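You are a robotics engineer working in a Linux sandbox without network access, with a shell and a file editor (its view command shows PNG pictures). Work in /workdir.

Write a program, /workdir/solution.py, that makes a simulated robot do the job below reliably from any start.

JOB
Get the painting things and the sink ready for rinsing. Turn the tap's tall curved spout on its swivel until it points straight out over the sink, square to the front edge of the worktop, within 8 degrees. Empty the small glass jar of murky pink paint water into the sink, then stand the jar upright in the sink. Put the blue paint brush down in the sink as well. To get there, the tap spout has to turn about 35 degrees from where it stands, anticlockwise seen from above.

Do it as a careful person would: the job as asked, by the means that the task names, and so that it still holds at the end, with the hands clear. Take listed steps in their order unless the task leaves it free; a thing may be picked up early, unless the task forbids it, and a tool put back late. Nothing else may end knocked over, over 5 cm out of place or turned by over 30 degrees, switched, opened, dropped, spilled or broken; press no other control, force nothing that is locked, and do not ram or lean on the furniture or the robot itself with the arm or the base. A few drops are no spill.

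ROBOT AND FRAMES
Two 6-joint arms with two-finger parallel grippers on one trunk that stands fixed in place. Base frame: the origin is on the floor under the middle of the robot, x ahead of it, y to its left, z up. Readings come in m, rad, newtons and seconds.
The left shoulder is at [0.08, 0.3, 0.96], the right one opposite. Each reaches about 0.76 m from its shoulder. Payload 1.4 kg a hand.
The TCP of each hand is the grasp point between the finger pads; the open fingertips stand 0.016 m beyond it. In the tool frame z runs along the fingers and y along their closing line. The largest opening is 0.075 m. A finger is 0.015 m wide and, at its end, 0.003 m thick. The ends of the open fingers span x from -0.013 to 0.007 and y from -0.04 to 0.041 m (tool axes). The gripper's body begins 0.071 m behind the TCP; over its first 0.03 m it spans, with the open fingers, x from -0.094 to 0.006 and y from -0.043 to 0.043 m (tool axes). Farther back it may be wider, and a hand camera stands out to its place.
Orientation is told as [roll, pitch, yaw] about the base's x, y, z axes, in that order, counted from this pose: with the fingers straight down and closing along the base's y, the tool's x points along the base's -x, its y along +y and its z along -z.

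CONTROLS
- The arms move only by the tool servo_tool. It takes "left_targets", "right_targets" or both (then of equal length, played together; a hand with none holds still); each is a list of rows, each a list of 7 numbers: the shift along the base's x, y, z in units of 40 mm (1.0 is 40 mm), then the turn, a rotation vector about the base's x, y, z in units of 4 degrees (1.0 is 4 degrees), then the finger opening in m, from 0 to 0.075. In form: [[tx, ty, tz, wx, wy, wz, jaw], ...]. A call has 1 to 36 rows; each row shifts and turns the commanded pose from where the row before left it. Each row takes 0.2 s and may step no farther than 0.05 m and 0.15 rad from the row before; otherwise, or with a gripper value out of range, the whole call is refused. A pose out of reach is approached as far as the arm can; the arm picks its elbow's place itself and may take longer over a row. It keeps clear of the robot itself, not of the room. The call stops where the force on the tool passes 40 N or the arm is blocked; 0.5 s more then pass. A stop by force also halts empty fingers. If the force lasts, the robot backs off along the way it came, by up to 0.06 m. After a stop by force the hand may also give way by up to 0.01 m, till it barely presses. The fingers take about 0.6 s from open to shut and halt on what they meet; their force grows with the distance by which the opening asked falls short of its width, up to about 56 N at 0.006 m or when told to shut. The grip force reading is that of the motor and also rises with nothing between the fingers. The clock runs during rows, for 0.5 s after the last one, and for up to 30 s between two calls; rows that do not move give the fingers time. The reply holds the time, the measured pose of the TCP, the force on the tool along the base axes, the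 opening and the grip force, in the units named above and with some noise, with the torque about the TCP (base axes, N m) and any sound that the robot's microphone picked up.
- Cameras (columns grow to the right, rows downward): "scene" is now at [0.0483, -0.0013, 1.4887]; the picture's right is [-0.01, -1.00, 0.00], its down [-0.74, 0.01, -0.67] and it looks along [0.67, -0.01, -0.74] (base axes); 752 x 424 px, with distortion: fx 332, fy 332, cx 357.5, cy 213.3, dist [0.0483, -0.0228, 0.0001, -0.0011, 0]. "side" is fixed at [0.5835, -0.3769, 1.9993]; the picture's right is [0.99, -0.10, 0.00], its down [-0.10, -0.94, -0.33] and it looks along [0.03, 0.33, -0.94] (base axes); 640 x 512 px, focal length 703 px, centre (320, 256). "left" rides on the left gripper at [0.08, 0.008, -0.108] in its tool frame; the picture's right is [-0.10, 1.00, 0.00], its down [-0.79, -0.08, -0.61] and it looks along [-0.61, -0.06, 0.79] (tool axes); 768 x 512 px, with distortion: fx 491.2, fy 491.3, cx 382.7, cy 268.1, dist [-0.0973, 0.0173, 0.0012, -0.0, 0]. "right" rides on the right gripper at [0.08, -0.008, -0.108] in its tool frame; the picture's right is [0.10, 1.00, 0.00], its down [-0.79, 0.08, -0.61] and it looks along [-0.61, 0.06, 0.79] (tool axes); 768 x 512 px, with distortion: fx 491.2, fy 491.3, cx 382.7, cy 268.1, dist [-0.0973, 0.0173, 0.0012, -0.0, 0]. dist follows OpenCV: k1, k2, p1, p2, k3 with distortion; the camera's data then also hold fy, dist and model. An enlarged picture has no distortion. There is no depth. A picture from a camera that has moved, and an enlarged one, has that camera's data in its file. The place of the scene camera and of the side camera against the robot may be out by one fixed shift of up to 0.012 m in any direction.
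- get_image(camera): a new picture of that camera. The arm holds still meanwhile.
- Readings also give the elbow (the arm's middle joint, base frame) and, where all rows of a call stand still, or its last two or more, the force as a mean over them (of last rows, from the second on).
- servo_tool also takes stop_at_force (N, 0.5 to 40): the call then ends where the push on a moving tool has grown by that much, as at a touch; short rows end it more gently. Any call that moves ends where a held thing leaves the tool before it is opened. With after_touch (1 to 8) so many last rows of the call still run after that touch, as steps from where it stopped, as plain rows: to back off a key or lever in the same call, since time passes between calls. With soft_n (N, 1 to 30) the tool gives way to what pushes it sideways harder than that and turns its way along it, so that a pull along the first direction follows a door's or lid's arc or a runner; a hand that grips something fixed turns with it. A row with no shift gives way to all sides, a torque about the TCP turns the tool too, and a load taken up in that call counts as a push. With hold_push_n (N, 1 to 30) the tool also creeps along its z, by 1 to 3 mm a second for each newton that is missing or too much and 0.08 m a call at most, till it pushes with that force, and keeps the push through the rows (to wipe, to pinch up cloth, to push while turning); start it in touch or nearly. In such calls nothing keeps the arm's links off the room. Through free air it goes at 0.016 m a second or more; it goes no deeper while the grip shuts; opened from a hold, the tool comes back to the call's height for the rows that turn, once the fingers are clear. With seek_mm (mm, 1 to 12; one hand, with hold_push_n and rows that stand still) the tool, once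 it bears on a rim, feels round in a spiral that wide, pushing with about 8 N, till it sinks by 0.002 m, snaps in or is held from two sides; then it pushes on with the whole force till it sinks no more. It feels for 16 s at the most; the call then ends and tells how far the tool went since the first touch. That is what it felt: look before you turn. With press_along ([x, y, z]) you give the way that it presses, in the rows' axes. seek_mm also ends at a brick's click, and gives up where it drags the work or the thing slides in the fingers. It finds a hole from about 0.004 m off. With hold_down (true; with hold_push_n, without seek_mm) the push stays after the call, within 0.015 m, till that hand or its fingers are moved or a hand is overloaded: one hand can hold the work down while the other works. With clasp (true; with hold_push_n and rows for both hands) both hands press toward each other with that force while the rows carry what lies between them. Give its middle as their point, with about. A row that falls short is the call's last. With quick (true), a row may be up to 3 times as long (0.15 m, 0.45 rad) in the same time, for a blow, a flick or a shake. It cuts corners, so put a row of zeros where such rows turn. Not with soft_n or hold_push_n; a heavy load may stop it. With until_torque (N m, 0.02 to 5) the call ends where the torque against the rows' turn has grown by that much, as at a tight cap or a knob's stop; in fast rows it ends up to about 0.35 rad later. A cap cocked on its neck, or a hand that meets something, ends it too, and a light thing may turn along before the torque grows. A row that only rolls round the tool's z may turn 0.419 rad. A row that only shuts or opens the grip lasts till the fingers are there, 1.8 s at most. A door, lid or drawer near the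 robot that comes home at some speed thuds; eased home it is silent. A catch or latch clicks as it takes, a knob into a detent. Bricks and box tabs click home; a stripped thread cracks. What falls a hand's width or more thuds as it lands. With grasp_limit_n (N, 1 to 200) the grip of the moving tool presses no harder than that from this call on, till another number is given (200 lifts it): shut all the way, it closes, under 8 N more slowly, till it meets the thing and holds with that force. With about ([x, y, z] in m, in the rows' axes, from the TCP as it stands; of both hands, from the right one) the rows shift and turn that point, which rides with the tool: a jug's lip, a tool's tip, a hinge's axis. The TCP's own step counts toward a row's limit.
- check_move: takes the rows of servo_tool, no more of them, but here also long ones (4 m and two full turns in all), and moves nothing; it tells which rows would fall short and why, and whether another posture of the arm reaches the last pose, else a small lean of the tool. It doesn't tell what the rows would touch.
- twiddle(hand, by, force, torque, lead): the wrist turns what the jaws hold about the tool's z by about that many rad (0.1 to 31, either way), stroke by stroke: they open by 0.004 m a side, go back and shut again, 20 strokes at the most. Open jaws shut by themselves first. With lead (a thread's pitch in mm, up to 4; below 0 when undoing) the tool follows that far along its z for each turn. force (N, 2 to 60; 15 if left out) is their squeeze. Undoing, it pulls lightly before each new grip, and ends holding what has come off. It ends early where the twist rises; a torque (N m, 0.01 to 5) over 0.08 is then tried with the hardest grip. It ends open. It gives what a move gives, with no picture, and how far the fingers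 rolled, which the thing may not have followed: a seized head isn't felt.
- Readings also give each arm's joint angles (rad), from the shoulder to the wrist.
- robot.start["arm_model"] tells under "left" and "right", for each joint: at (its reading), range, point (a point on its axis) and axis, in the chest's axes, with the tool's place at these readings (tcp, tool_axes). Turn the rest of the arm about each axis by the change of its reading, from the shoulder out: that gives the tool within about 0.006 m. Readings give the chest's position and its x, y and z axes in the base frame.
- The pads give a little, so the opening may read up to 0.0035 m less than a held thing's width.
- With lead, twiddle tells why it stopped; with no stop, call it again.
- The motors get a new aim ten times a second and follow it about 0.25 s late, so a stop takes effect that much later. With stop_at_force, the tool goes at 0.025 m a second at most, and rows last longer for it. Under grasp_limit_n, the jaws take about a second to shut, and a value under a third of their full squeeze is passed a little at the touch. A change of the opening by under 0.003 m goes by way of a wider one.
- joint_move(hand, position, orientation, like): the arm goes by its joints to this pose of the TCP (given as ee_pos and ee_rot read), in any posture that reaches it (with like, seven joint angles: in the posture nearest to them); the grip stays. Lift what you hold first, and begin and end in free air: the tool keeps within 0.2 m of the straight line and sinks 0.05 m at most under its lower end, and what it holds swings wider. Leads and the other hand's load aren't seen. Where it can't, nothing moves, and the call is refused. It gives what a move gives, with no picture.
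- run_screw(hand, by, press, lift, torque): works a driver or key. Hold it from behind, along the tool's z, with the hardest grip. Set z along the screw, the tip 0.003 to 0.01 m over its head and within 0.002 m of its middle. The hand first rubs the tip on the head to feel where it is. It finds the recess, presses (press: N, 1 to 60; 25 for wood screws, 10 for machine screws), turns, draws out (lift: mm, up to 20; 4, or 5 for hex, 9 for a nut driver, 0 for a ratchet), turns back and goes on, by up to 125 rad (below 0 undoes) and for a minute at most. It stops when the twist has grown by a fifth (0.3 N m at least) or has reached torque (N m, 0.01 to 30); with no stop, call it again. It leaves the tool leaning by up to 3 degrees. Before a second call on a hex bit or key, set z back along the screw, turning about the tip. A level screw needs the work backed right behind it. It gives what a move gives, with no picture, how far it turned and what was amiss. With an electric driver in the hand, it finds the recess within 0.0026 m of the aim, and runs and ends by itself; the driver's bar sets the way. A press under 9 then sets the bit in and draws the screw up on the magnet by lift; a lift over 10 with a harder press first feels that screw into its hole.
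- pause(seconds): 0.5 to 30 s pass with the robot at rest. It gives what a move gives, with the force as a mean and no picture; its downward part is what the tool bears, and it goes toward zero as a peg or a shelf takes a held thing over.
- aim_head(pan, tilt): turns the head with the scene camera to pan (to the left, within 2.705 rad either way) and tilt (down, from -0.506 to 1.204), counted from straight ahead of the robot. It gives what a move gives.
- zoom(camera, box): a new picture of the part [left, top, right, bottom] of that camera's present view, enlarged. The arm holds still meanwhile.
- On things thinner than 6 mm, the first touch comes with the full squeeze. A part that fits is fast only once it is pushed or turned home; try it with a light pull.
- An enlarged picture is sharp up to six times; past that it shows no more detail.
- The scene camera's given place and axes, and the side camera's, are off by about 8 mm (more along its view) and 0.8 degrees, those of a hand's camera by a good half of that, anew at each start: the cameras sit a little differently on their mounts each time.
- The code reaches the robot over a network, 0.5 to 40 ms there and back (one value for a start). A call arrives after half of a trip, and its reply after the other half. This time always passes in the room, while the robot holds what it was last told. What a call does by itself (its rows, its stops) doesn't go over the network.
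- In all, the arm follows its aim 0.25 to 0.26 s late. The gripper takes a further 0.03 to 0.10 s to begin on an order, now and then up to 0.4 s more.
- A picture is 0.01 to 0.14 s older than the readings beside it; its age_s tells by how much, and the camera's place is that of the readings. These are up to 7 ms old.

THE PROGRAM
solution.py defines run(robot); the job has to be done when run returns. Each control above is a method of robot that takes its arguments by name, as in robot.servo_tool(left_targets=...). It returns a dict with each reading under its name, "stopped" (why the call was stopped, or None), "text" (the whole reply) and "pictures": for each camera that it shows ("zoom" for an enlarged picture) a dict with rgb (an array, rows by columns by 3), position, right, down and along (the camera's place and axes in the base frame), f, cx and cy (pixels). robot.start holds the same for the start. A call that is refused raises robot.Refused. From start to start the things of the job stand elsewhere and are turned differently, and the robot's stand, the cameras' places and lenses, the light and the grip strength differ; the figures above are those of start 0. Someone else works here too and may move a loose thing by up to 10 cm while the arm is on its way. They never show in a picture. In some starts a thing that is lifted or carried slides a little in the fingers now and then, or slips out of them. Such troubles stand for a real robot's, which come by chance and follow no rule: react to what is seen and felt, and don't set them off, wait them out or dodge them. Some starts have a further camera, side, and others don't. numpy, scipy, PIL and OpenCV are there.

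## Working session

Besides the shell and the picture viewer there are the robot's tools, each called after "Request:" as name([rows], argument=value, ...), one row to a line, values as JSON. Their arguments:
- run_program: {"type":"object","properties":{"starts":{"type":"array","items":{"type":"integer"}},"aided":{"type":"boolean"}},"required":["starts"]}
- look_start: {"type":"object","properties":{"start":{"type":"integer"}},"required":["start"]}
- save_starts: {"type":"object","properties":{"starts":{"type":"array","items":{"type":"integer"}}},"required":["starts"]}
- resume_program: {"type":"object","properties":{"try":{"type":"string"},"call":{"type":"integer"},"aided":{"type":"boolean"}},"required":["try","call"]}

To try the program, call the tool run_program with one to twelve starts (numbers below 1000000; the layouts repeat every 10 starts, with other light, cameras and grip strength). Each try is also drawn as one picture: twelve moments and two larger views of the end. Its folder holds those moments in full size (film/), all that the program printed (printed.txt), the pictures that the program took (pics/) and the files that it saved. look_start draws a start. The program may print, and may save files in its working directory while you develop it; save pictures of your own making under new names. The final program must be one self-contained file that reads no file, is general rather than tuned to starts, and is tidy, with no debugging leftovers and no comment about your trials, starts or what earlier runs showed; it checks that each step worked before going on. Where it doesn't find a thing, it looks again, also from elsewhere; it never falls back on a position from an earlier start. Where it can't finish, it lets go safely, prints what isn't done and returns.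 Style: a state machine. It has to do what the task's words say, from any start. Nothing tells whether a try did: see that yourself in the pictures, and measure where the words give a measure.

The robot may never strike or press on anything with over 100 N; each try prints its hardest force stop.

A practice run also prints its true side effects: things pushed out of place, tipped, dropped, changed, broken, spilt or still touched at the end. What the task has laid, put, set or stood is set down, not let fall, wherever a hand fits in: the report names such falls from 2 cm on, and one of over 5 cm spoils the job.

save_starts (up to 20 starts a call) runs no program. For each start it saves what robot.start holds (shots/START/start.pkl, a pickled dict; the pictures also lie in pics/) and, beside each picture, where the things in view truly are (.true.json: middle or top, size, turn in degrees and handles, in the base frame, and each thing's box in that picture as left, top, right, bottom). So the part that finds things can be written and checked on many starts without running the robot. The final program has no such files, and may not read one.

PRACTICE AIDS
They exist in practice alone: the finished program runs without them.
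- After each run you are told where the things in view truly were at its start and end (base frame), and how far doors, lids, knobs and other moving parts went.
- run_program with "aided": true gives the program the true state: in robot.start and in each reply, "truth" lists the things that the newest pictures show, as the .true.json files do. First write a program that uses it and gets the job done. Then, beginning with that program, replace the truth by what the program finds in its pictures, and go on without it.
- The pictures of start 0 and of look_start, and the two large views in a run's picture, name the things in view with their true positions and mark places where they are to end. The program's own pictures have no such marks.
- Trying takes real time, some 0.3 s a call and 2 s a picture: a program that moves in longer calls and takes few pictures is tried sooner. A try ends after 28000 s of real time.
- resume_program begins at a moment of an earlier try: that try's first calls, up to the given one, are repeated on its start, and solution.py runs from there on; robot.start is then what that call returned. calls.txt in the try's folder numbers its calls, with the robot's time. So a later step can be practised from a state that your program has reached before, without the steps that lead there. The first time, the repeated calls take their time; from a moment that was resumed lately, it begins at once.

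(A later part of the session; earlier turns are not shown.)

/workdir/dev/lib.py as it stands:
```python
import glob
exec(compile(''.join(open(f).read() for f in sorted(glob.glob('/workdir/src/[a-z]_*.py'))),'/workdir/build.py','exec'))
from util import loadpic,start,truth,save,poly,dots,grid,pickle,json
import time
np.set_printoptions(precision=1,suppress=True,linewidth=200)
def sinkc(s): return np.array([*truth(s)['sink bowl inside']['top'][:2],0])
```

```bash
cd /workdir; cat src/e_robot.py src/f_plans.py
```

```text
# ---------------------------------------------------------------------------------------------
# The head and the arms
# ---------------------------------------------------------------------------------------------

class Setback(Exception):
    """A step did not work out."""


class Head:
    """The head camera. Its error is the shift and turn that take it into the sink's frame."""

    TILT = 0.74
    DOUBT = np.diag([0.06, 0.2, 0.012, 0.03, 0.03, 0.04]) ** 2

    def __init__(self, robot):
        self.robot = robot
        self.error = np.array([-0.65, 0, 0, 0, 0, 0.0])
        self.pan = self.whole = None

    @property
    def base(self):
        return self.error[:3] * [1, 1, 0]

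    def aim(self, pan):
        """Turn the head and calibrate it against the sink. False if the sink is not made out."""
        if pan != self.pan:
            self.robot.aim_head(pan=float(pan), tilt=self.TILT)
            self.robot.pause(seconds=0.5)
            view = self._picture()
            error, _, share = calibrate(view.nudged, view.whiteness(), SINK_OUTLINE, self.error, self.DOUBT)
            self.pan = None
            if share > 0.7:
                self.pan, self.error, self.whole = pan, error, view.nudged(error)
        return pan == self.pan

    def _picture(self):
        return View(self.robot.get_image(camera="scene")["pictures"]["scene"])

    def look(self):
        return self._picture().nudged(self.error)

    def zoom(self, point, radius):
        pixels = np.clip(self.whole.project(point + radius * ALL_WAYS), 0, self.whole.rgb.shape[1::-1])
        box = [int(edge) for edge in (*pixels.min(0), *pixels.max(0))]
        return View(self.robot.zoom(camera="scene", box=box)["pictures"]["zoom"]).nudged(self.error)


class Arm:
    """One arm. Its error holds six joint offsets, the base's place, and its camera's shift and turn."""

    DOUBT = np.diag([0.012, 0.01, 0.015, 0.045, 0.025, 0.05, 0.018, 0.015, 0.004] + [0.006] * 3 + [0.005] * 3) ** 2
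    DRIFT = np.diag([0.002] * 6 + [0.001] * 3 + [0.0002] * 6) ** 2
    PARKED = np.array([-0.9, -0.7, 1.9, 1.2, np.pi / 2, 0.0])
    BRISK, GENTLE, STEADY, SLOW = 0.03, 0.015, 0.01, 0.005

    def __init__(self, robot, side):
        self.robot, self.side = robot, side
        self.model = Kinematics(robot.start["arm_model"][side], np.array(robot.start["chest position"]))
        self.error, self.doubt, self.good_views = np.zeros(15), self.DOUBT, 0
        self._read(robot.start)
        self.command = self.goal = self.joints
        self.jaw, self.weight, self.load = OPEN, 0.0, np.zeros((0, 4))
        view, (position, axes) = View(robot.start["pictures"][side]), self.reading
        self.camera = view.placed(axes.T @ (view.position - position), axes.T @ view.axes)

    def _read(self, reply):
        axes = Rotation.from_euler("xyz", reply[f"{self.side}_ee_rot"]).as_matrix() @ FINGERS_DOWN
        self.reading = np.array(reply[f"{self.side}_ee_pos"]), axes
        self.gap = reply[f"{self.side}_finger_gap"]

    # Where the arm truly is.

    @property
    def joints(self):
        return self.model.inverse(*self.reading)

    @property
    def pose(self):
        return self.pose_at(self.joints, self.error)

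    @property
    def shoulder(self):
        return self.model.base + self.error[6:9]

    @property
    def calibrated(self):
        return self.good_views >= 4

    @property
    def holds(self):
        return len(self.load) > 0 and self.gap > 0.002

    @property
    def hand(self):
        return np.vstack([hand_balls(self.gap), self.load])

    def pose_at(self, joints, error):
        position, axes = self.model.forward(joints + error[:6])
        return position + error[6:9], axes

    def joints_for(self, position, axes):
        return self.model.inverse(position - self.error[6:9], axes) - self.error[:6]

    def balls(self, joints, hand):
        middles, radii = self.model.balls(joints + self.error[:6], hand)
        return middles + self.error[6:9], radii

    def clearance(self, joints, room, hand):
        middles, radii = self.balls(joints, hand)
        from_trunk = length((middles - self.error[6:9])[..., :2]) - TRUNK_RADIUS
        return (np.minimum(room.distance(middles), from_trunk) - radii).min(-1)

    # Looking.

    def view_at(self, view, joints, error):
        (position, axes), mount = self.pose_at(joints, error), self.camera.nudged(error[9:])
        return view.placed(position + axes @ mount.position, axes @ mount.axes)

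    def look(self):
        view = View(self.robot.get_image(camera=self.side)["pictures"][self.side])
        axes = view.axes @ self.camera.axes.T
        self.reading = view.position - axes @ self.camera.position, axes
        return self.view_at(view, self.joints, self.error)

    def hidden_pixels(self):
        return finger_mask(self.camera.nudged(self.error[9:]), self.gap)

    def calibrate_camera(self, view):
        """Learn from the fingers in a picture how the camera sits on the hand."""
        self._learn(lambda error: self.camera.nudged(error[9:]), view.whiteness(), finger_outline(self.gap))

    def calibrate_joints(self, view):
        """Learn from the sink in a picture, just taken, where the arm truly is."""
        joints, image = self.joints, np.where(self.hidden_pixels(), np.nan, view.whiteness())
        self.good_views += self._learn(lambda error: self.view_at(view, joints, error), image, SINK_OUTLINE)

    def _learn(self, place, image, outline):
        error, doubt, share = calibrate(place, image, outline, self.error, self.doubt + self.DRIFT)
        if share > 0.7:
            self.error, self.doubt = error, doubt
        return share > 0.7

    # Moving.

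    def _play(self, postures, **options):
        positions, axes = self.model.forward(np.vstack([self.command, postures]))
        spins = np.degrees(turn_vector(axes[1:] @ np.swapaxes(axes[:-1], 1, 2)))
        rows = np.column_stack([np.diff(positions, axis=0) / 0.04, spins / 4, [self.jaw] * len(spins)]).tolist()
        for first in range(0, len(rows), 36):
            reply = self.robot.servo_tool(**{f"{self.side}_targets": rows[first:first + 36]}, **options)
            self.command = postures[first:first + 36][-1]
            self._read(reply)
            if reply["stopped"]:
                self.command = self.goal = self.joints
                raise Setback(reply["stopped"])

    def move(self, postures, pace, weight=None):
        """Move through postures, easing in and out, with pace as the step of a row.

        The joints are soft, so they are led by as much as the weight in the hand pulls them back.
        """
        postures = np.vstack([self.goal, postures])
        positions, axes = self.model.forward(postures)
        legs = np.max([length(np.diff(positions, axis=0)), np.abs(np.diff(postures, axis=0)).max(1) / 3.5,
                       length(turn_vector(axes[1:] @ np.swapaxes(axes[:-1], 1, 2))) / 3.5], axis=0)
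        marks = np.r_[0, np.cumsum(legs + 1e-9)]
        part = np.cumsum(np.convolve(np.ones(int(np.ceil(marks[-1] / pace))), [1, 1, 1, 0, 0]))
        part = part / part[-1]
        steps = np.transpose([np.interp(part * marks[-1], marks, joint) for joint in postures.T])
        old_lead = self.command - self.goal - self.weight * self.model.sag(self.goal)
        weights = self.weight + part * (0 if weight is None else weight - self.weight)
        self.goal, self.weight = steps[-1], weights[-1]
        self._play(steps + times(weights, self.model.sag(steps)) + times(1 - part, old_lead))

    def follow(self, positions, axes, pace=GENTLE, weight=None):
        """Move in straight lines through one pose or several."""
        position, now = self.pose_at(self.goal, self.error)
        positions, axes = np.vstack([position, positions]), np.vstack([[now], np.reshape(axes, (-1, 3, 3))])
        marks, fine = np.arange(len(positions)), np.arange(1, 8 * len(positions) - 7) / 8
        positions = np.transpose([np.interp(fine, marks, axis) for axis in positions.T])
        self.move(self.joints_for(positions, Slerp(marks, Rotation.from_matrix(axes))(fine).as_matrix()), pace, weight)

    def settle(self, within=0.0015, most=0.05):
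        """Lead the joints against their friction, by most rad at the most, till the hand is at its goal."""
        start = self.command
        for _ in range(4):
            if length(self.pose[0] - self.pose_at(self.goal, self.error)[0]) < within:
                break
            command = np.clip(self.command + 0.75 * (self.goal - self.joints), start - most, start + most)
            self._play(self.command + times([0.3, 0.6, 0.85, 1, 1], command - self.command))

    def set_jaw(self, opening, force=200):
        self.jaw = opening
        self._play([self.command] * 5, grasp_limit_n=force)

    def let_go(self, opening=OPEN):
        self.load, self.weight = np.zeros((0, 4)), 0.0
        self.set_jaw(opening)

    def travel(self, goal, room):
        """Go to a posture by a smooth way round whatever is in the room."""
        start, part, rng = self.goal, np.linspace(0, 1, 31), np.random.default_rng(0)

        def way(bows):
            return start + times(part, goal - start) + np.sin(np.pi * np.outer(part, [1, 2])) @ bows.reshape(-1, 2, 6)

        def score(bows):
            joints = way(bows)
            cramped = (np.maximum(1 - self.clearance(joints, room, self.hand) / 0.06, 0) ** 4
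                       + np.maximum(1 - self.model.slack(joints) / 0.1, 0) ** 4)
            return -cramped.sum(1) - 0.3 * (bows ** 2).sum(1)

        for spread in (0.15, 0.3, 0.5):
            guesses = np.linspace(0, spread, 60)[:, None] * rng.standard_normal((60, 12))
            joints = way(evolve(score, guesses, 30, rng)[0])[0]
            clear, slack = self.clearance(joints, room, self.hand), self.model.slack(joints)
            if clear.min() > min(0.015, *clear[[0, -1]]) - 0.003 and slack.min() >= min(0.01, *slack[[0, -1]]):
                return self.move(joints[1:], self.BRISK)
        raise Setback(f"the {self.side} arm has no free way")

    def rise(self):
        """Lift the camera straight up, leaning the hand no more than the wrist needs."""
        position, axes = self.pose
        camera, sideways = position + axes @ self.camera.position, np.cross(position - self.shoulder, UP)
        cameras = camera + times(np.linspace(0, max(1.2 - camera[2], 0), 13)[np.r_[0, 0:13]], UP)
        leant = turn(times(np.linspace(0, 1.4, 71), unit(sideways))) @ axes
        positions = cameras[:, None] - leant @ self.camera.position
        slack = self.model.slack(self.joints_for(positions, np.broadcast_to(leant, (14, 71, 3, 3))))
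        least = np.minimum(slack, 0.1).argmax(1)
        self.follow(positions[np.arange(14), least], leant[least])

    def lower(self, room):
        """Lower the hand straight down till what it holds rests on whatever is under it."""
        position, axes = self.pose
        positions = position - times(np.arange(0, 0.5, 0.005), UP)
        free = self.clearance(self.joints_for(positions, axes), room, self.hand) > -0.015
        self.follow(positions[free.argmin()], axes, self.SLOW, weight=0.0)

    def park(self, room):
        if not np.allclose(self.goal, self.PARKED):
            self.travel(self.PARKED, room)


# ---------------------------------------------------------------------------------------------
# Planning
# ---------------------------------------------------------------------------------------------

@dataclass(eq=False)
class Way:
    """Poses for one hand to take in turn. At an ease of 1 it keeps 15 mm and 0.1 rad to spare."""

    arm: Arm
    positions: np.ndarray
    axes: np.ndarray
    ease: float
    worth: float

    def __getitem__(self, index):
        return self.positions[index], self.axes[index]

    @property
    def first_joints(self):
        return self.arm.joints_for(*self[0])

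    def shifted(self, shift):
        return replace(self, positions=self.positions + shift)

    def reordered(self, order):
        return replace(self, positions=self.positions[order], axes=self.axes[order])

    def leading_to(self, *later):
        """The same way, judged together with those that have to follow it."""
        ways = (self, *later)
        return replace(self, ease=min(way.ease for way in ways), worth=sum(way.worth for way in ways))


def best_way(arm, room, positions, axes, hand, liking=0.0):
    """The best of many ways, given as arrays of ways by poses."""
    axes = np.broadcast_to(axes, (*positions.shape, 3))
    joints = arm.joints_for(positions, axes)
    ease = arm.model.slack(joints).min(1) / 0.1
    within = ease > 0
    if within.any():
        ease[within] = np.minimum(ease[within], arm.clearance(joints[within], room, hand).min(1) / 0.015)
    worth = liking - 4 * np.exp(-1.5 * ease) - 0.3 * np.abs(np.diff(joints, axis=1)).max((1, 2)) ** 2
    best = worth.argmax()
    return Way(arm, positions[best], axes[best], ease[best], worth[best])


def choose(ways, purpose):
    possible = [way for way in ways if way.ease > 0.4]
    if not possible:
        raise Setback(f"no hand can {purpose}")
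    return max(possible, key=lambda way: way.worth)


def lookouts(arm, room, points, rng):
    """Safe postures high over the worktop, and which of the points the hand camera shows in each."""
    joints = rng.uniform([-0.3, -0.5, 0.8, -0.2, 0.7, -1.7], [0.9, 0.9, 2.2, 1.4, 2.4, 1.7], (1500, 6))
    joints = joints[(arm.clearance(joints, room, arm.hand) > 0.08) & (arm.pose_at(joints, arm.error)[0][:, 2] < 1.25)]
    free = 1.0 - arm.hidden_pixels()

    def shown(view):
        pixels = view.project(points)
        in_sight = (points[:, 2] > FLOOR_Z) | (inside_bowl(view.on_level(pixels, DECK_Z), BOWL_TOP) > 0)
        return view.shows(points, 30) & (sample(free, pixels) > 0.5) & in_sight

    return joints, np.array([shown(arm.view_at(arm.camera, posture, arm.error)) for posture in joints])


def plan_search(arm, room, rng):
    """A few postures whose pictures together show the most of the bowl, the worktop and the spout."""
    floor = np.column_stack(combinations(np.linspace(-0.15, 0.15, 13), np.linspace(-0.19, 0.19, 15), [FLOOR_Z]))
    top = np.column_stack(combinations(np.linspace(-0.3, 0.1, 9), np.linspace(-0.6, 0.6, 25), [WORKTOP_Z]))
    spout = np.vstack([spout_line(angle) for angle in (-0.6, 0.0, 0.6)])
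    joints, shown = lookouts(arm, room, np.vstack([floor, top[inside_bowl(top, BOWL_TOP) < 0], spout]), rng)
    for _ in range(4):
        best = shown.sum(1).argmax()
        shown = shown & ~shown[best]
        yield joints[best]


def plan_calibration(arm, room, rng):
    """The posture whose picture of the sink tells the most about the arm's errors."""
    joints, shown = lookouts(arm, room, SINK_OUTLINE.points, rng)

    def gain(k):
        pixels, normals = SINK_OUTLINE.in_view(arm.view_at(arm.camera, joints[k], arm.error))
        views = [arm.view_at(arm.camera, joints[k], arm.error + 1e-5 * step) for step in np.eye(15)]
        effect = np.array([((view.project(SINK_OUTLINE.points) - pixels) * normals).sum(1)[shown[k]] for view in views])
        information = np.linalg.slogdet(np.eye(15) + arm.doubt @ effect @ effect.T / 1e-9)[1]
        return information - length(joints[k] - arm.joints)

    return joints[max(np.argsort(-shown.sum(1))[:60], key=gain)]


def plan_withdrawal(arm, room):
    """Poses that draw the open fingers off whatever lies between them, upward if there is room."""
    position, axes = arm.pose
    ways = -heading(np.radians(np.arange(-90, 91, 10)))[:, [1, 2, 0]] @ axes.T
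    return best_way(arm, room, position + times([0.03, 0.065, 0.1], ways[:, None]), axes, arm.hand, ways[:, 2])


def plan_swing(arm, room):
    """Poses: before the nozzle, round it along its arc as far toward straight as the arm can, and off it."""
    skew, lean, height, short, left_over = combinations(np.radians([-15, 0, 15]), np.radians(np.arange(70, 121, 5)),
                                                        [0.014, 0.03], np.linspace(0, 0.009, 4), np.linspace(0, 0.7, 8))
    angles = np.linspace(room.spout, left_over * room.spout, 8, axis=1)[:, np.r_[0, 0:8, 7]]
    nozzle = TAP - 2 * BEND_RADIUS * heading(angles) + times(NOZZLE_Z + height[:, None], UP)
    yaw = bearing(nozzle - arm.shoulder) + skew[:, None]
    positions = nozzle - times(np.r_[0.06, np.zeros(8), 0.06] + short[:, None], heading(yaw))
    liking = -1.0 * (left_over > 0) - 2 * left_over - 200 * short - 0.1 * (np.abs(lean - np.pi / 2) + np.abs(skew))
    return best_way(arm, room, positions, tool_axes(yaw, lean[:, None]), palm_balls(OPEN), liking)


def held_jar(lean):
    """The jar in tool axes, when its neck is gripped at this lean."""
    axis = tool_axes(0.0, lean).T @ UP
    return Jar(NECK_GRIP * axis, axis)


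def plan_jar_pick(arm, room, lean):
    """Poses: looking down on the rim, drawn back, level with the neck, round its top, round it, and lifted."""
    yaw = np.radians(np.arange(-120, 121, 5))[:, None]
    neck = room.jar.rim - NECK_GRIP * UP
    positions = (neck - times([0.02, 0.055, 0.05, 0, 0, 0], heading(yaw))
                 + times([0.065, 0.04, 0, 0.005, 0, CARRY_Z - neck[2]], UP))
    axes = tool_axes(yaw, [0.45, 0.8, lean, lean, lean, lean])
    liking = -0.1 * np.abs(yaw[:, 0] - bearing(neck - arm.shoulder))
    return best_way(arm, room.without_jar(), positions, axes, hand_balls(OPEN), liking)


def plan_pour(arm, room, start, jar):
    """Poses: from start over the bowl and down, then from the fifth on tipping the held jar over its lip."""
    x, y, z, swing, skew = combinations(np.linspace(-0.09, 0.06, 4), np.linspace(-0.13, 0.13, 6), [0.88, 0.93, 0.98],
                                        np.radians(np.arange(-120, 121, 15)), np.radians(np.arange(-45, 46, 15)))
    forward = heading(bearing(start[1][:, 2]) + swing + skew)
    lip = np.column_stack([x, y, z])
    upright = turn(times(swing, UP)) @ start[1]
    from_lip = -RIM_RADIUS * forward - upright @ jar.rim
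    over = (lip + from_lip) * [1, 1, 0] + start[0][2] * UP
    part = np.linspace(0.25, 1, 4)
    tips = turn(times(np.linspace(0, POUR_TILT, 9), np.cross(UP, forward)[:, None]))
    positions = np.hstack([start[0] + times(part, (over - start[0])[:, None]),
                           lip[:, None] + apply(tips, from_lip[:, None])])
    axes = np.hstack([turn(times(np.outer(swing, part), UP)) @ start[1], tips @ upright[:, None]])
    liking = 2 * np.minimum(inside_bowl(lip, BOWL_TOP), 0.14) - (z - 0.88) - 0.3 * skew ** 2 - 0.03 * np.abs(swing)
    hand = np.vstack([hand_balls(OPEN), balls_at([jar.rim - 0.045 * jar.axis], 0.05)])
    return best_way(arm, room.without_jar(), positions, axes, hand, liking)


def plan_jar_stand(arm, room, lean):
    """Poses: over a spot of the bowl's floor that leaves room for the brush, just over it, down, and off."""
    x, y, yaw = combinations(np.linspace(-0.09, 0.1, 9), np.linspace(-0.145, 0.145, 13),
                             np.radians(np.arange(-90, 91, 10)))
    foot = np.column_stack([x, y, 0 * x + FLOOR_Z])
    flat = length(foot - DRAIN) > DRAIN_RADIUS + JAR_RADIUS + 0.012
    foot, yaw = foot[flat], yaw[flat, None]
    positions = (foot[:, None] + times(JAR_HEIGHT - NECK_GRIP + np.array([0.08, 0.02, 0, 0.05]), UP)
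                 - times([0, 0, 0, 0.02], heading(yaw)))
    liking = 2 * np.minimum(length(foot - [-0.05, 0.03, FLOOR_Z]), 0.2)
    return best_way(arm, room.without_jar(), positions, tool_axes(yaw, lean), hand_balls(OPEN), liking)


def brush_poses(points, axes, heights):
    """Where the TCP is when the fingertips are at these heights over points of a level surface."""
    tips = np.array(list(itertools.product((-0.007, FINGER_EDGE), (-0.006, 0.006), [FINGERTIP])))
    down = points - 0.012 * axes[:, :, 2] * [1, 1, 0] - times((axes[:, 2] @ tips.T).min(1), UP)
    return down[:, None] + times(heights, UP), axes[:, None]


def plan_brush_pick(arm, room, brush, lean):
    """Poses: over the brush, just over it, round its middle, and lifted."""
    flip, bank = combinations([0, np.pi], np.radians(np.arange(-24, 25, 4)))
    poses = brush_poses(brush.middle, tool_axes(brush.direction + flip, lean, bank), [0.08, 0.02, 0, 0.04])
    return best_way(arm, room, *poses, palm_balls(BRUSH_GAP), -6 * bank ** 2 - 0.3 * lean ** 2)


def plan_brush_lay(arm, room, lean):
    """Poses: over a free place of the bowl's floor, just over it, down, and off."""
    x, y, yaw, bank = combinations(np.linspace(-0.09, 0.06, 7), np.linspace(-0.14, 0.14, 11),
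                                   np.radians(np.arange(-105, 106, 15)), np.radians(np.arange(-30, 31, 10)))
    middle = np.column_stack([x, y, 0 * x + FLOOR_Z])
    line = middle[:, None] + times(np.linspace(-0.5, 0.5, 9) * BRUSH_LENGTH, heading(yaw)[:, None])
    free = (room.distance(line + 0.03 * UP).min(1) > 0.029) & (length(middle - DRAIN) > DRAIN_RADIUS + 0.015)
    liking = -1.5 * bank ** 2 - 0.6 * (line[..., 0].min(1) < -0.045)
    poses = brush_poses(middle[free], tool_axes(yaw[free], lean, bank[free]), [0.07, 0.018, 0, 0.06])
    return best_way(arm, room, *poses, palm_balls(BRUSH_GAP), liking[free])
```

```bash
cd /workdir; cat src/g_job.py
```

```text
# ---------------------------------------------------------------------------------------------
# The job
# ---------------------------------------------------------------------------------------------

class State(Enum):
    RAISE_ARMS = auto()
    FIND_SINK = auto()
    SURVEY = auto()
    SEARCH = auto()
    CALIBRATE = auto()
    TURN_SPOUT = auto()
    PICK_JAR = auto()
    EMPTY_JAR = auto()
    STAND_JAR = auto()
    PICK_BRUSH = auto()
    LAY_BRUSH = auto()
    RECOVER = auto()
    GIVE_UP = auto()
    DONE = auto()


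class Job:
    """Each state is a method of the same name that returns the next state.

    SURVEY follows every step: it looks at the result and goes on to the first step that is not done.
    A Setback in a step leads to RECOVER, which frees the hand and goes back to SURVEY.
    """

    AFTER_SETBACK = {State.RAISE_ARMS: State.RAISE_ARMS, State.FIND_SINK: State.FIND_SINK, State.GIVE_UP: State.DONE}
    MOST_VISITS = {State.RAISE_ARMS: 2, State.FIND_SINK: 2, State.SURVEY: 30, State.RECOVER: 15}

    def __init__(self, robot):
        self.robot, self.rng = robot, np.random.default_rng(0)
        self.head, self.arms = Head(robot), [Arm(robot, "left"), Arm(robot, "right")]
        self.room = Room(0.0, [])
        self.pan = self.overview = None                 # the head's place for a survey, and its picture
        self.spout = self.jar = self.brush = None       # what has been seen since the last survey began
        self.arm = None                                 # the arm at work
        self.pick = self.pour = self.place = None       # its ways with the thing that it takes

    def run(self):
        state, visits = State.RAISE_ARMS, Counter()
        while state is not State.DONE:
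            visits[state] += 1
            if visits[state] > self.MOST_VISITS.get(state, 7):
                state = State.GIVE_UP
            try:
                state = getattr(self, state.name.lower())()
            except (Setback, self.robot.Refused) as setback:
                print(f"{state.name}: {setback}")
                state = self.AFTER_SETBACK.get(state, State.RECOVER)

    # Getting to know the room.

    def raise_arms(self):
        for arm in self.arms:
            arm.calibrate_camera(View(self.robot.start["pictures"][arm.side]))
            arm.rise()
            arm.move(np.linspace(arm.goal, arm.PARKED, 12), arm.BRISK)
        return State.FIND_SINK

    def find_sink(self):
        if not any(self.head.aim(pan) for pan in (self.robot.start["head pan, tilt"][0], 0.0, -0.4, 0.4)):
            raise Setback("the sink is not in sight")
        self.pan = bearing([0, 0.15, 0] - self.head.base)
        for arm in self.arms:
            arm.error[6:9] = self.head.base
        return State.SURVEY

    def survey(self):
        for arm in self.arms:
            arm.park(self.room)
        self.arm = self.spout = self.jar = self.brush = None
        if not any(self.head.aim(self.pan + change) for change in (0.0, -0.15, 0.15)):
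            raise Setback("the sink is not in sight")
        self.overview = self.head.look()
        self._find_things(self.overview, self.head.zoom)
        self._find_clutter()
        return self._next_step()

    def search(self):
        for view, zoom in self._other_views():
            self._find_things(view, zoom)
            if self._next_step() is not State.SEARCH:
                for arm in self.arms:
                    arm.park(self.room)
                self._find_clutter()
                return self._next_step()
        return State.GIVE_UP

    def calibrate(self):
        arm = self.arm = next(arm for arm in self.arms if not arm.calibrated)
        for _ in range(8):
            arm.travel(plan_calibration(arm, self.room, self.rng), self.room)
            view = arm.look()
            arm.calibrate_camera(view)
            arm.calibrate_joints(view)
            if arm.calibrated:
                break
        return State.SURVEY

    def _other_views(self):
        for change in (0.45, -0.45):
            if self.head.aim(self.pan + change):
                yield self.head.look(), self.head.zoom
        for arm in self.arms:
            for joints in plan_search(arm, self.room, self.rng):
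                arm.travel(joints, self.room)
                view = arm.look()
                yield view, lambda point, radius: view
            arm.park(self.room)

    def _find_things(self, view, zoom):
        """Look for whatever has not been seen yet. zoom(point, radius) gives a closer view."""
        if self.spout is None and view.shows(spout_line(0.0)).all():
            self.spout = find_spout(zoom(TAP + [-BEND_RADIUS, 0, BEND_Z], 0.2))
        self.jar = self.jar or find_jar(view, zoom, self.room.jar)
        self.brush = self.brush or find_brush(view)
        if self.brush is None and view.shows(DRAIN):
            self.brush = find_brush(zoom(DRAIN, 0.25))
        self.room = Room(self.room.spout if self.spout is None else self.spout, self.room.posts, self.jar or self.room.jar)

    def _find_clutter(self):
        known = [thing.balls() for thing in (self.jar, self.brush) if thing]
        known += [balls_at(*arm.balls(arm.PARKED, arm.hand)) for arm in self.arms]
        self.room.posts = find_clutter(self.overview, np.vstack(known))

    def _steps_left(self):
        """The steps that are not seen to be done, in their order, each with the state that begins it."""
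        steps = [("turn the spout straight", State.TURN_SPOUT, self.spout, lambda spout: abs(spout) < STRAIGHT),
                 ("empty the jar into the sink", State.PICK_JAR, self.jar, lambda jar: not jar.full),
                 ("stand the jar in the sink", State.PICK_JAR, self.jar, lambda jar: jar.in_sink),
                 ("put the brush in the sink", State.PICK_BRUSH, self.brush, lambda brush: brush.in_sink)]
        return {words: State.SEARCH if thing is None else state
                for words, state, thing, done in steps if thing is None or not done(thing)}

    def _next_step(self):
        if not all(arm.calibrated for arm in self.arms):
            return State.CALIBRATE
        return next(iter(self._steps_left().values()), State.DONE)

    # The steps.

    def turn_spout(self):
        swing = choose([plan_swing(arm, self.room) for arm in self.arms], "reach the spout")
        arm = self.arm = swing.arm
        arm.travel(swing.first_joints, self.room)
        arm.follow(*swing[1])
        arm.settle(0.003)
        arm.set_jaw(0.0, force=20)
        if abs(arm.gap - 2 * TUBE_RADIUS) > 0.009:
            raise Setback("the fingers missed the spout")
        arm.follow(*swing[2:-1], arm.SLOW)
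        arm.settle(0.003, most=0.2)
        arm.move(arm.joints, arm.SLOW)
        arm.let_go()
        arm.follow(*swing[-1])
        self.room.spout = bearing(TAP - swing.positions[-2])
        return State.SURVEY

    def pick_jar(self):
        options = {}
        for arm, lean in itertools.product(self.arms, np.radians([52, 58, 64])):
            pick = plan_jar_pick(arm, self.room, lean)
            pour, stand = plan_pour(arm, self.room, pick[-1], held_jar(lean)), plan_jar_stand(arm, self.room, lean)
            options[pick.leading_to(pour, stand)] = lean, pour, stand
        self.pick = choose(options, "take the jar")
        lean, self.pour, self.place = options[self.pick]
        arm = self.arm = self.pick.arm
        arm.travel(self.pick.first_joints, self.room)
        self._aim_at_jar()
        arm.follow(*self.pick[1:3])
        self._aim_at_jar()
        arm.follow(*self.pick[3], arm.SLOW)
        arm.follow(*self.pick[4], arm.SLOW)
        arm.settle()
        arm.set_jaw(0.0)
        if abs(arm.gap - NECK_WIDTH) > 0.003:
            raise Setback("the fingers missed the jar's neck")
        arm.load = held_jar(lean).balls()
        arm.follow(*self.pick[5], arm.SLOW, FULL_WEIGHT if self.jar.full else EMPTY_WEIGHT)
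        arm.settle(0.006)
        return State.EMPTY_JAR

    def empty_jar(self):
        arm = self.arm
        arm.follow(*self.pour[:5], arm.STEADY)
        arm.follow(*self.pour[5:8])
        arm.follow(*self.pour[8:], weight=EMPTY_WEIGHT)
        self.robot.pause(seconds=2)
        arm.follow(*self.pour[:3:-1], arm.BRISK)
        return State.STAND_JAR

    def stand_jar(self):
        self._set_down(self.place, self.room.without_jar(), OPEN)
        self.room.jar = Jar(self.place.positions[2] + NECK_GRIP * UP, UP)
        return State.SURVEY

    def pick_brush(self):
        """Take the brush to the sink or, failing that, to a place where the other hand can take it."""
        options = {}
        between = Brush(np.array([(WORKTOP_FRONT + DECK_FRONT) / 2, self.head.base[1], WORKTOP_Z]), np.pi / 2)
        for arm, lean in itertools.product(self.arms, np.radians([-12, 0, 12, 24, 34, 42])):
            pick = plan_brush_pick(arm, self.room, self.brush, lean)
            relay = plan_brush_pick(arm, self.room, between, lean)
            for lay in (plan_brush_lay(arm, self.room, lean), replace(relay, worth=relay.worth - 1.2)):
                options[pick.leading_to(lay)] = lay
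        self.pick = choose(options, "take the brush")
        self.place = options[self.pick]
        arm = self.arm = self.pick.arm
        arm.travel(self.pick.first_joints, self.room)
        arm.set_jaw(BRUSH_GAP)
        arm.follow(*self.pick[1])
        find_brush(arm.look())
        arm.follow(*self.pick[2], arm.SLOW)
        arm.settle(most=0.025)
        find_brush(arm.look())
        arm.set_jaw(0.0)
        if not 0.002 < arm.gap < 0.012:
            raise Setback("the fingers missed the brush")
        position, axes = arm.pose
        arm.load = balls_at((self.brush.balls()[::3, :3] - position) @ axes, 0.008)
        arm.follow(*self.pick[3], arm.SLOW)
        return State.LAY_BRUSH

    def lay_brush(self):
        self._set_down(self.place, self.room, 0.018)
        self.arm.set_jaw(OPEN)
        return State.SURVEY

    def _aim_at_jar(self):
        """Shift the way to the jar to where the hand's own camera sees its rim."""
        expected = self.pick.positions[-2] + NECK_GRIP * UP
        rim = fit_rim(self.arm.look(), expected, (0.012, 0.012, 0.012), least=0.33)
        if rim is None or length(rim - expected) > 0.02:
            raise Setback("the jar is not where it was")
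        self.pick = self.pick.shifted(rim - expected)

    def _set_down(self, way, room, opening):
        """Set down what the hand holds by a way of four poses: over a place, just over it, down, and off."""
        arm = self.arm
        arm.travel(way.first_joints, room)
        arm.follow(*way[1:3], arm.SLOW)
        arm.follow(*way[2], weight=0.0)
        arm.settle(0.007, most=0.02)
        if arm.pose[0][2] > way.positions[2, 2] + 0.02:
            raise Setback("the hand does not get down")
        arm.let_go(opening)
        arm.follow(*way[3], arm.SLOW)

    # When something goes wrong.

    def recover(self):
        """Put back what the hand still holds, open it and draw it back."""
        if self.arm and self.arm.holds:
            room = self.room.without_jar() if self.arm.gap > BRUSH_GAP else self.room
            self._set_down(self.pick.reordered([-1, -1, -2, -1]), room, OPEN)
        self._free_hand()
        return State.SURVEY

    def give_up(self):
        print("Not seen to be done:", "; ".join(self._steps_left()))
        if self.arm and self.arm.holds:
            self.arm.lower(self.room.without_jar())
        self._free_hand()
        return State.DONE

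    def _free_hand(self):
        if self.arm:
            self.arm.let_go()
            withdrawal = plan_withdrawal(self.arm, self.room)
            if withdrawal.ease > 0:
                self.arm.follow(*withdrawal[:])


def run(robot):
    Job(robot).run()
```

```bash
cd /workdir; ls runs | tr '\n' ' '; echo; cat dev/held.py; cat dev/hooks_hold.py; cat dev/hooks.py; cat brief.sh show.sh build.sh
```

```text
002_start0 003_start0 003_start1 003_start4 004_start0 004_start4 004_start7 005_start0 005_start12 005_start13 005_start15 005_start4 005_start7 006_start0 007_start1 007_start2 007_start3 008_start1 008_start4 008_start5 008_start6 008_start7 008_start8 008_start9 009_start20 009_start21 009_start22 009_start23 009_start24 009_start25 009_start26 009_start27 009_start28 009_start29 009_start30 009_start31 010_start21 011_start1 011_start21 011_start28 011_start32 011_start33 011_start34 011_start35 011_start36 011_start37 011_start38 011_start39 011_start40 012_start35 013_start7 
import sys,re,glob
for d in sorted(glob.glob(f'/workdir/runs/{sys.argv[1]}*')):
    L=open(d+'/printed.txt').read().split('\n'); out=[]; gap=None; on=False
    for l in L:
        if 'PICK_JAR' in l: on=True; out.append('||')
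        if 'SURVEY' in l: on=False
        if not on: continue
        m=re.search(r'gap ([\d.]+) ([\d.]+)',l)
        if m: gap=m[1]; f=m[2]
        m=re.findall(r'\[([^\]]*)\]',l)
        if ' rim ' in l: out.append('d('+' '.join(m[1].replace(',',' ').split())+')' if m else 'None')
        if 'held (' in l or 'held None' in l: out.append(gap+('('+' '.join(m[0].replace(',',' ').split())+')'+m[1][:2] if m else ' None'))
    print(d[-7:],f,' '.join(out))

def _held(r, a, *x, **k):
    if len(a.load) == 2 and a.gap > 0.03:
        v = a.look(); p, R = a.pose; axis = unit(a.load[0, :3] - a.load[1, :3]); lean = np.arccos(-axis[2]); U = tool_axes(0.0, lean)
        _keep('held')(v, p, R, axis)
        w = v.placed(U @ R.T @ (v.position - p), U @ R.T @ v.axes)
        rim = _fit(w, NECK_GRIP * UP, (0.012,)*3, 0.2)
        print('      held', None if rim is None else (rim * 1e3, rim_scorer(w, rim, 0.0003)(rim[None]) * 100))
        if (R @ axis)[2] < -0.5: _keep('pour')(_JOB[0].head.zoom(p, 0.12), p, R, axis)
    elif len(a.load) > 2:
        _keep('heldbrush')(a.look(), *a.pose)
_JOB = []
_wrap(Job, 'run', before=lambda j: _JOB.append(j))
_wrap(Arm, 'move', _held)


# ---- development hooks ----
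np.set_printoptions(precision=1, suppress=True, linewidth=220)
_N = [0]; _fit = fit_rim
def _wrap(owner, name, after=None, before=None):
    f = owner[name] if isinstance(owner, dict) else getattr(owner, name)
    def g(*a, **k):
        if before: before(*a, **k)
        r = f(*a, **k)
        if after: after(r, *a, **k)
        return r
    owner.__setitem__(name, g) if isinstance(owner, dict) else setattr(owner, name, g)
class _Robot:
    def __init__(s, r): s.r = r; s.start = r.start; s.Refused = r.Refused
    def __getattr__(s, n):
        def f(**k):
            _N[0] += 1
            return getattr(s.r, n)(**k)
        return f
_KNOWN = ('t', 'text', 'pictures', 'stopped', 'chest position', 'chest axes', 'head pan, tilt', 'truth')
def _rd(r, a, reply):
    if not hasattr(a, 'command'): return
    extra = {k: v for k, v in reply.items() if k not in _KNOWN and not k.startswith(("left_", "right_")) and "allow" not in k}
    print(f"   #{_N[0]} t{reply['t']:.0f} {a.side[0]} at", a.pose[0] * 1e3, 'miss', (a.pose[0] - a.pose_at(a.goal, a.error)[0]) * 1e3, 'qlag', ((a.command - a.joints - a.weight * a.model.sag(a.goal)) * 1e3).astype(int), ''.join('-0+'[int(d) + 1] for d in a._dir),
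          'F', np.array(reply[a.side + '_ft_force']).round().astype(int), f"gap {a.gap*1e3:.1f} {reply[a.side + '_gripper_force']}", str(reply["stopped"] or "")[:70], {k: v for k, v in extra.items() if "stopped" not in k} or "")
def _pl(a, postures, **k):
    a._dir = getattr(a, '_dir', np.zeros(6))
    for d in np.diff(np.vstack([a.command, postures]), axis=0): a._dir = np.where(np.abs(d) > 3e-4, np.sign(d), a._dir)
_wrap(Arm, '_play', before=_pl)
_wrap(Arm, '_read', _rd)
for _s in State:
    if _s is not State.DONE: _wrap(Job, _s.name.lower(), before=lambda j, n=_s.name: print('==', n))
_wrap(globals(), 'calibrate', lambda r, place, im, o, e, d: print(f'   #{_N[0]} cal {len(o.points)} share {r[2]:.2f}', r[0] * 1e3, 'moved', (place(r[0]).position - place(e).position) * 1e3))
_wrap(globals(), 'fit_rim', lambda r, v, g, s, **k: print(f'   #{_N[0]} rim', None if r is None else (r * 1e3, (r - g) * 1e3, rim_scorer(v, g, 0.0003)(r[None]) * 100)))
_wrap(globals(), 'find_brush', lambda r, v: print(f'   #{_N[0]} brush', r and (r.middle * 1e3, round(np.degrees(r.direction)))))
_wrap(globals(), 'find_spout', lambda r, v: print(f'   #{_N[0]} spout', r if r is None else round(np.degrees(r), 1)))
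_wrap(globals(), 'choose', lambda r, w, p: print('   choose', p, r.arm.side, round(r.ease, 2), round(r.worth, 2), 'lean', round(np.degrees(np.arccos(-r.axes[0][2, 2]))), 'bank', round(np.degrees(np.arcsin(r.axes[0][2, 1])))))
_VIEWS = []
def _keep(kind):
    def f(v, *a, **k):
        d = dict(v.__dict__); d['rgb'] = cv2.imencode('.png', v.rgb)[1]; _VIEWS.append((kind, _N[0], d, a))
    return f
for _n in ('fit_rim', 'find_brush', 'find_spout'): _wrap(globals(), _n, before=_keep(_n))
def run(robot):
    import pickle
    try:
        Job(_Robot(robot)).run()
    finally:
        pickle.dump(_VIEWS, open('views.pkl', 'wb'))
        print(' ' * 2500)
#!/bin/bash
for d in /workdir/runs/$1*; do echo "## $(basename $d): $(grep '^==' $d/printed.txt | sed 's/== //; s/RAISE_ARMS//; s/FIND_SINK//; s/CALIBRATE//; s/SURVEY/./' | tr '\n' ' ')"; echo "   shares $(grep 'cal 342' $d/printed.txt | sed 's/.*share //; s/ .*//' | tr '\n' ' ')"; grep -v '^ \|^==' $d/printed.txt | cut -c1-150; grep -o "#[0-9]* .*{.*}" $d/printed.txt | sed 's/ at .*{/ {/' | cut -c1-150; if [ -n "$2" ]; then grep -E "$2" $d/printed.txt | sed 's/  */ /g; s/array//g; s/, dtype=float32//; s/\[ /[/g; s/[()]//g' | tr '\n' ';'; echo; fi; done
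#!/bin/bash
# show.sh run [from-regex] [to-regex]
sed 's/  */ /g; s/array//g; s/, dtype=float32//; s/\[ /[/g' /workdir/runs/$1*/printed.txt | sed -n "/${2:-RAISE}/,/${3:-ZZZ}/p" | grep -v "cal 94"
#!/bin/bash
cd /workdir; cat src/[a-z]_*.py > solution.py; for h in "$@"; do cat dev/$h.py >> solution.py; done; python -c "import ast;ast.parse(open('solution.py').read())" && wc -l solution.py
```

```bash
cd /workdir; cat dev/t35.py dev/fake.py dev/exp_pinch.py dev/views.py; cat dev/t34.py
```

```text
from fake import *
import sys,time
from multiprocessing import Pool
def pinch(lean, s, d=0.036, bank=np.radians(15)):
    C = 0.006*np.array([-np.cos(lean), -np.sin(lean)]) + 0.016*np.array([np.sin(lean), -np.cos(lean)])
    xl = C[0] - d*np.tan(lean); xu = C[0] + 0.013*np.cos(lean) + (d - 0.013*np.sin(lean))*np.tan(np.radians(40) - lean)
    y = (0.033 + np.sqrt(0.0305**2 - (xu-xl)**2/4))/2; z0 = d + C[1]
    return np.array([-(xl+xu)/2, s*(y + z0*np.sin(bank)), -z0*np.cos(bank)]), tool_axes(0.0, lean, s*bank)
def poses(rim,yaw,grip,outs,ups):
    p,R=grip; Z=turn(times(yaw,UP))[:,None]; out=unit(UP-R[:,1]*R[2,1])
    return rim[...,None,:]+apply(Z,p+times(outs,out)+times(ups,UP)),Z@R
def pour(arm,room,start,jar,TILT):
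    x,y,z,swing,skew=combinations(np.linspace(-0.09,0.03,4),np.linspace(-0.13,0.13,6),[0.9,0.95,1.0,1.04],np.radians(np.arange(-120,121,20)),np.radians(np.arange(-120,121,15)))
    forward=heading(bearing(start[1]@jar.rim)+swing+skew)
    lip=np.column_stack([x,y,z]); upright=turn(times(swing,UP))@start[1]
    from_lip=-RIM_RADIUS*forward-upright@jar.rim
    over=(lip+from_lip)*[1,1,0]+start[0][2]*UP; part=np.linspace(0.25,1,4)
    tips=turn(times(np.linspace(0,TILT,9),np.cross(UP,forward)[:,None]))
    positions=np.hstack([start[0]+times(part,(over-start[0])[:,None]),lip[:,None]+apply(tips,from_lip[:,None])])
    axes=np.hstack([turn(times(np.outer(swing,part),UP))@start[1],tips@upright[:,None]])
    liking=2*np.minimum(inside_bowl(lip+0.03*forward,BOWL_TOP),0.14)-3*(z-0.88)-0.03*np.abs(swing)
    hand=np.vstack([hand_balls(0.01),balls_at([jar.rim-0.045*jar.axis],0.05)])
    return best_way(arm,room.without_jar(),positions,axes,hand,liking)
def one(k):
    arms,room,brush=setup(k); room.spout=0.0; res=[]; t=time.time()
    for arm,s,L in itertools.product(arms,(1,-1),(20,30,40)):
        g=pinch(np.radians(L),s); jar=Jar(-g[0]@g[1],UP@g[1])
        yaw=np.radians(np.arange(-120,121,5))
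        pick=best_way(arm,room.without_jar(),*poses(room.jar.rim,yaw,g,[0.085,0.05,0,0],[0,0,0,0.03]),hand_balls(0.032),-0.1*np.abs(yaw-bearing(room.jar.rim-arm.shoulder)))
        if pick.ease<0.4: continue
        x,y,yaw=combinations(np.linspace(-0.1,0.1,11),np.linspace(-0.145,0.145,13),np.radians(np.arange(-110,111,10)))
        foot=np.column_stack([x,y,0*x+FLOOR_Z]); flat=length(foot-DRAIN)>DRAIN_RADIUS+JAR_RADIUS+0.012; foot,yaw=foot[flat],yaw[flat]
        stand=best_way(arm,room.without_jar(),*poses(foot+JAR_HEIGHT*UP,yaw,g,[0,0,0,0.06],[0.08,0.02,0,0]),hand_balls(0.032),2*np.minimum(length(foot-[-0.05,0.03,FLOOR_Z]),0.2))
        if stand.ease<0.4: continue
        P=pour(arm,room,pick[-1],jar,np.radians(120))
        rim=P.positions[-1]+P.axes[-1]@jar.rim; ax=P.axes[-1]@jar.axis
        q=np.degrees(arm.joints_for(*P[[4,-1]])-arm.model.zero)[:,3:].round().astype(int)
        res.append((pick.worth+P.worth+stand.worth,f'{arm.side[0]} s{s} L{L} ease {pick.ease:.1f} {P.ease:.1f} {stand.ease:.1f} rim {(rim*1e3).astype(int)} to {np.degrees(bearing(ax)):.0f} pinchup {-(P.axes[-1]@jar.rim)[2]*1e3:.0f} q {q[0]}{q[1]} stand {((stand.positions[2]+stand.axes[2]@jar.rim)[:2]*1e3).astype(int)}'))
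    return f'{k} t{time.time()-t:.0f}\n'+'\n'.join(f'   {w:.2f} {s}' for w,s in sorted(res)[::-1][:3])
print('\n'.join(Pool(4).map(one,range(10))))
from lib import *
class FakeRobot:
    def __init__(s,k): s.start=start(k)
def setup(k):
    r=FakeRobot(k); c=sinkc(k); T=truth(k); arms=[Arm(r,h) for h in('left','right')]
    for a in arms: a.error[6:9]=-c
    j=np.array(T['rinse jar']['centre'])-c; j[2]=1.005; b=np.array(T['blue wash brush']['centre'])-c; b[2]=0.91
    my=T['mug']['centre'][1]-c[1] if 'mug' in T else b[1]+0.3
    room=Room(np.radians(-35),[(-0.1,-0.65,1.12,0.23),(0.04,my+0.15,1.17,0.24)],Jar(j,UP))
    return arms,room,Brush(b,np.radians(T['blue wash brush']['yaw']))

def pinch(lean, bank, d, s):
    C = 0.006*np.array([-np.cos(lean), -np.sin(lean)]) + 0.016*np.array([np.sin(lean), -np.cos(lean)])
    xl = C[0] - d*np.tan(lean); xu = C[0] + 0.013*np.cos(lean) + (d - 0.013*np.sin(lean))*np.tan(np.radians(40) - lean)
    y = (0.033 + np.sqrt(0.0305**2 - (xu-xl)**2/4))/2; z0 = d + C[1]
    return np.array([-(xl+xu)/2, s*(y + z0*np.sin(bank)), -z0*np.cos(bank)]), tool_axes(0.0, lean, s*bank)
def _exp(self):
    arm = self.arm = self.arms[1]
    def truth():
        r = self.robot.get_image(camera='right'); t=[t for t in r['truth'] if 'jar' in t['name']][0]
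        print('     TRUE', np.array(t['centre'])*1e3, 'rel', (np.array(t['centre'])-arm.reading[0])@arm.reading[1]*1e3, t.get('tilt'), t['yaw'], 'gap', arm.gap); return np.array(t['centre'])
    rim = self.room.jar.rim + 0.004*UP; c0 = None
    for L, B, D in [(20,14,30), (40,14,30), (40,14,38), (30,14,36), (40,8,30), (50,14,32)]:
        print('   TRY', L, B, D)
        p, R = pinch(np.radians(L), np.radians(B), D/1e3, -1)
        Z = turn(0.4*UP); p, R = rim + Z@p, Z@R
        up = -unit(R[:,2] - R[:,0]*np.tan(np.radians(20))*-1*0) 
        up = Z@np.array([0, np.sin(np.radians(B)), np.cos(np.radians(B))])
        if c0 is None: arm.travel(arm.joints_for(p + 0.07*up, R), self.room)
        arm.set_jaw(0.032)
        arm.follow(p + 0.05*up, R); arm.settle(0.002)
        c0 = truth()
        arm.follow(p, R, arm.SLOW); arm.settle(0.002, 0.03); truth()
        arm.set_jaw(0.0); truth()
        arm.follow(p + 0.02*UP, R, arm.SLOW, FULL_WEIGHT); truth()
        self.head.zoom(rim, 0.1)
        arm.follow(p, R, arm.SLOW, 0.0); arm.set_jaw(0.032)
        arm.follow(p + 0.05*up, R); rim = rim + (truth() - c0)*[1,1,0]
    return State.DONE
Job.turn_spout = _exp
import pickle,glob,sys,cv2,numpy as np
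sys.path.insert(0,'/workdir')
S={}
exec(''.join(open(f).read() for f in sorted(glob.glob('/workdir/src/[a-z]_*.py'))),S)
globals().update({k:v for k,v in S.items() if not k.startswith('__')})
np.set_printoptions(precision=1,suppress=True,linewidth=200)
def views(run):
    out=[]
    for kind,n,d,a in pickle.load(open(f'/workdir/runs/{run}/views.pkl','rb')):
        v=View.__new__(View); v.__dict__.update(d); v.rgb=cv2.imdecode(d['rgb'],1); out.append((kind,n,v,a))
    return out
def runs(pat): return [p.split('/')[-2] for p in sorted(glob.glob(f'/workdir/runs/{pat}/views.pkl'))]
def is_hand(v): return v.position[2]<1.35
def sheet(ims,cols,path='/workdir/v/a.png'):
    h=max(i.shape[0] for i in ims);w=max(i.shape[1] for i in ims)
    M=np.zeros((h*((len(ims)+cols-1)//cols),w*cols,3),np.uint8)
    for k,i in enumerate(ims): M[k//cols*h:k//cols*h+i.shape[0],k%cols*w:k%cols*w+i.shape[1]]=i
    cv2.imwrite(path,M[...,::-1])
from views import *
def fit_held(v,p,R,axis):
    lean=np.arccos(-axis[2]); U=tool_axes(0.0,lean)
    w=v.placed(U@R.T@(v.position-p),U@R.T@v.axes)
    rng=np.random.default_rng(0); scale=w.scale(np.zeros(3))
    circle=RIM_RADIUS*heading(np.linspace(0,2*np.pi,40,endpoint=False))
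    sp=np.array([0.008,0.002,0.012,0.05,0.2])
    g=rng.uniform(-1,1,(3000,5))
    for blur,rounds,keep in ((0.001,0,300),(0.0006,10,150),(0.0003,25,1)):
        image,width=w.logs(max(blur*scale,0.6))[...,0],max((0.0015+2*blur)*scale,2)
        def score(G):
            q=G*sp
            px=w.project(q[:,None,:3]+circle@np.swapaxes(turn(np.c_[q[:,3:],0*q[:,0]]),-1,-2))
            ac=width*unit(np.roll(px,1,1)-np.roll(px,-1,1))[...,::-1]*[1,-1]
            dip=np.minimum(sample(image,px+ac),sample(image,px-ac))-sample(image,px)
            return np.tanh(np.maximum(np.nan_to_num(dip),-0.02)/0.15).mean(1)-0.02*(G**2).sum(1)
        g=evolve(score,g,rounds,rng)[:keep]
    q=g[0]*sp
    near=q[:3]+turn(np.r_[q[3:],0])@[-RIM_RADIUS,0,0]
    return q,score(g)[0],w.project(near)[1],lean
if __name__=='__main__':
  for r in runs(sys.argv[1]):
    out=[]
    for _,n,v,a in [x for x in views(r) if x[0]=='held']:
        q,s,row,lean=fit_held(v,*a); out.append(f'[{q[0]*1e3:.0f} {q[2]*1e3:.1f} {np.degrees(q[4]):.0f}° {s*100:.0f} r{row:.0f}]')
    print(r[9:],round(np.degrees(lean)),''.join(out))
```

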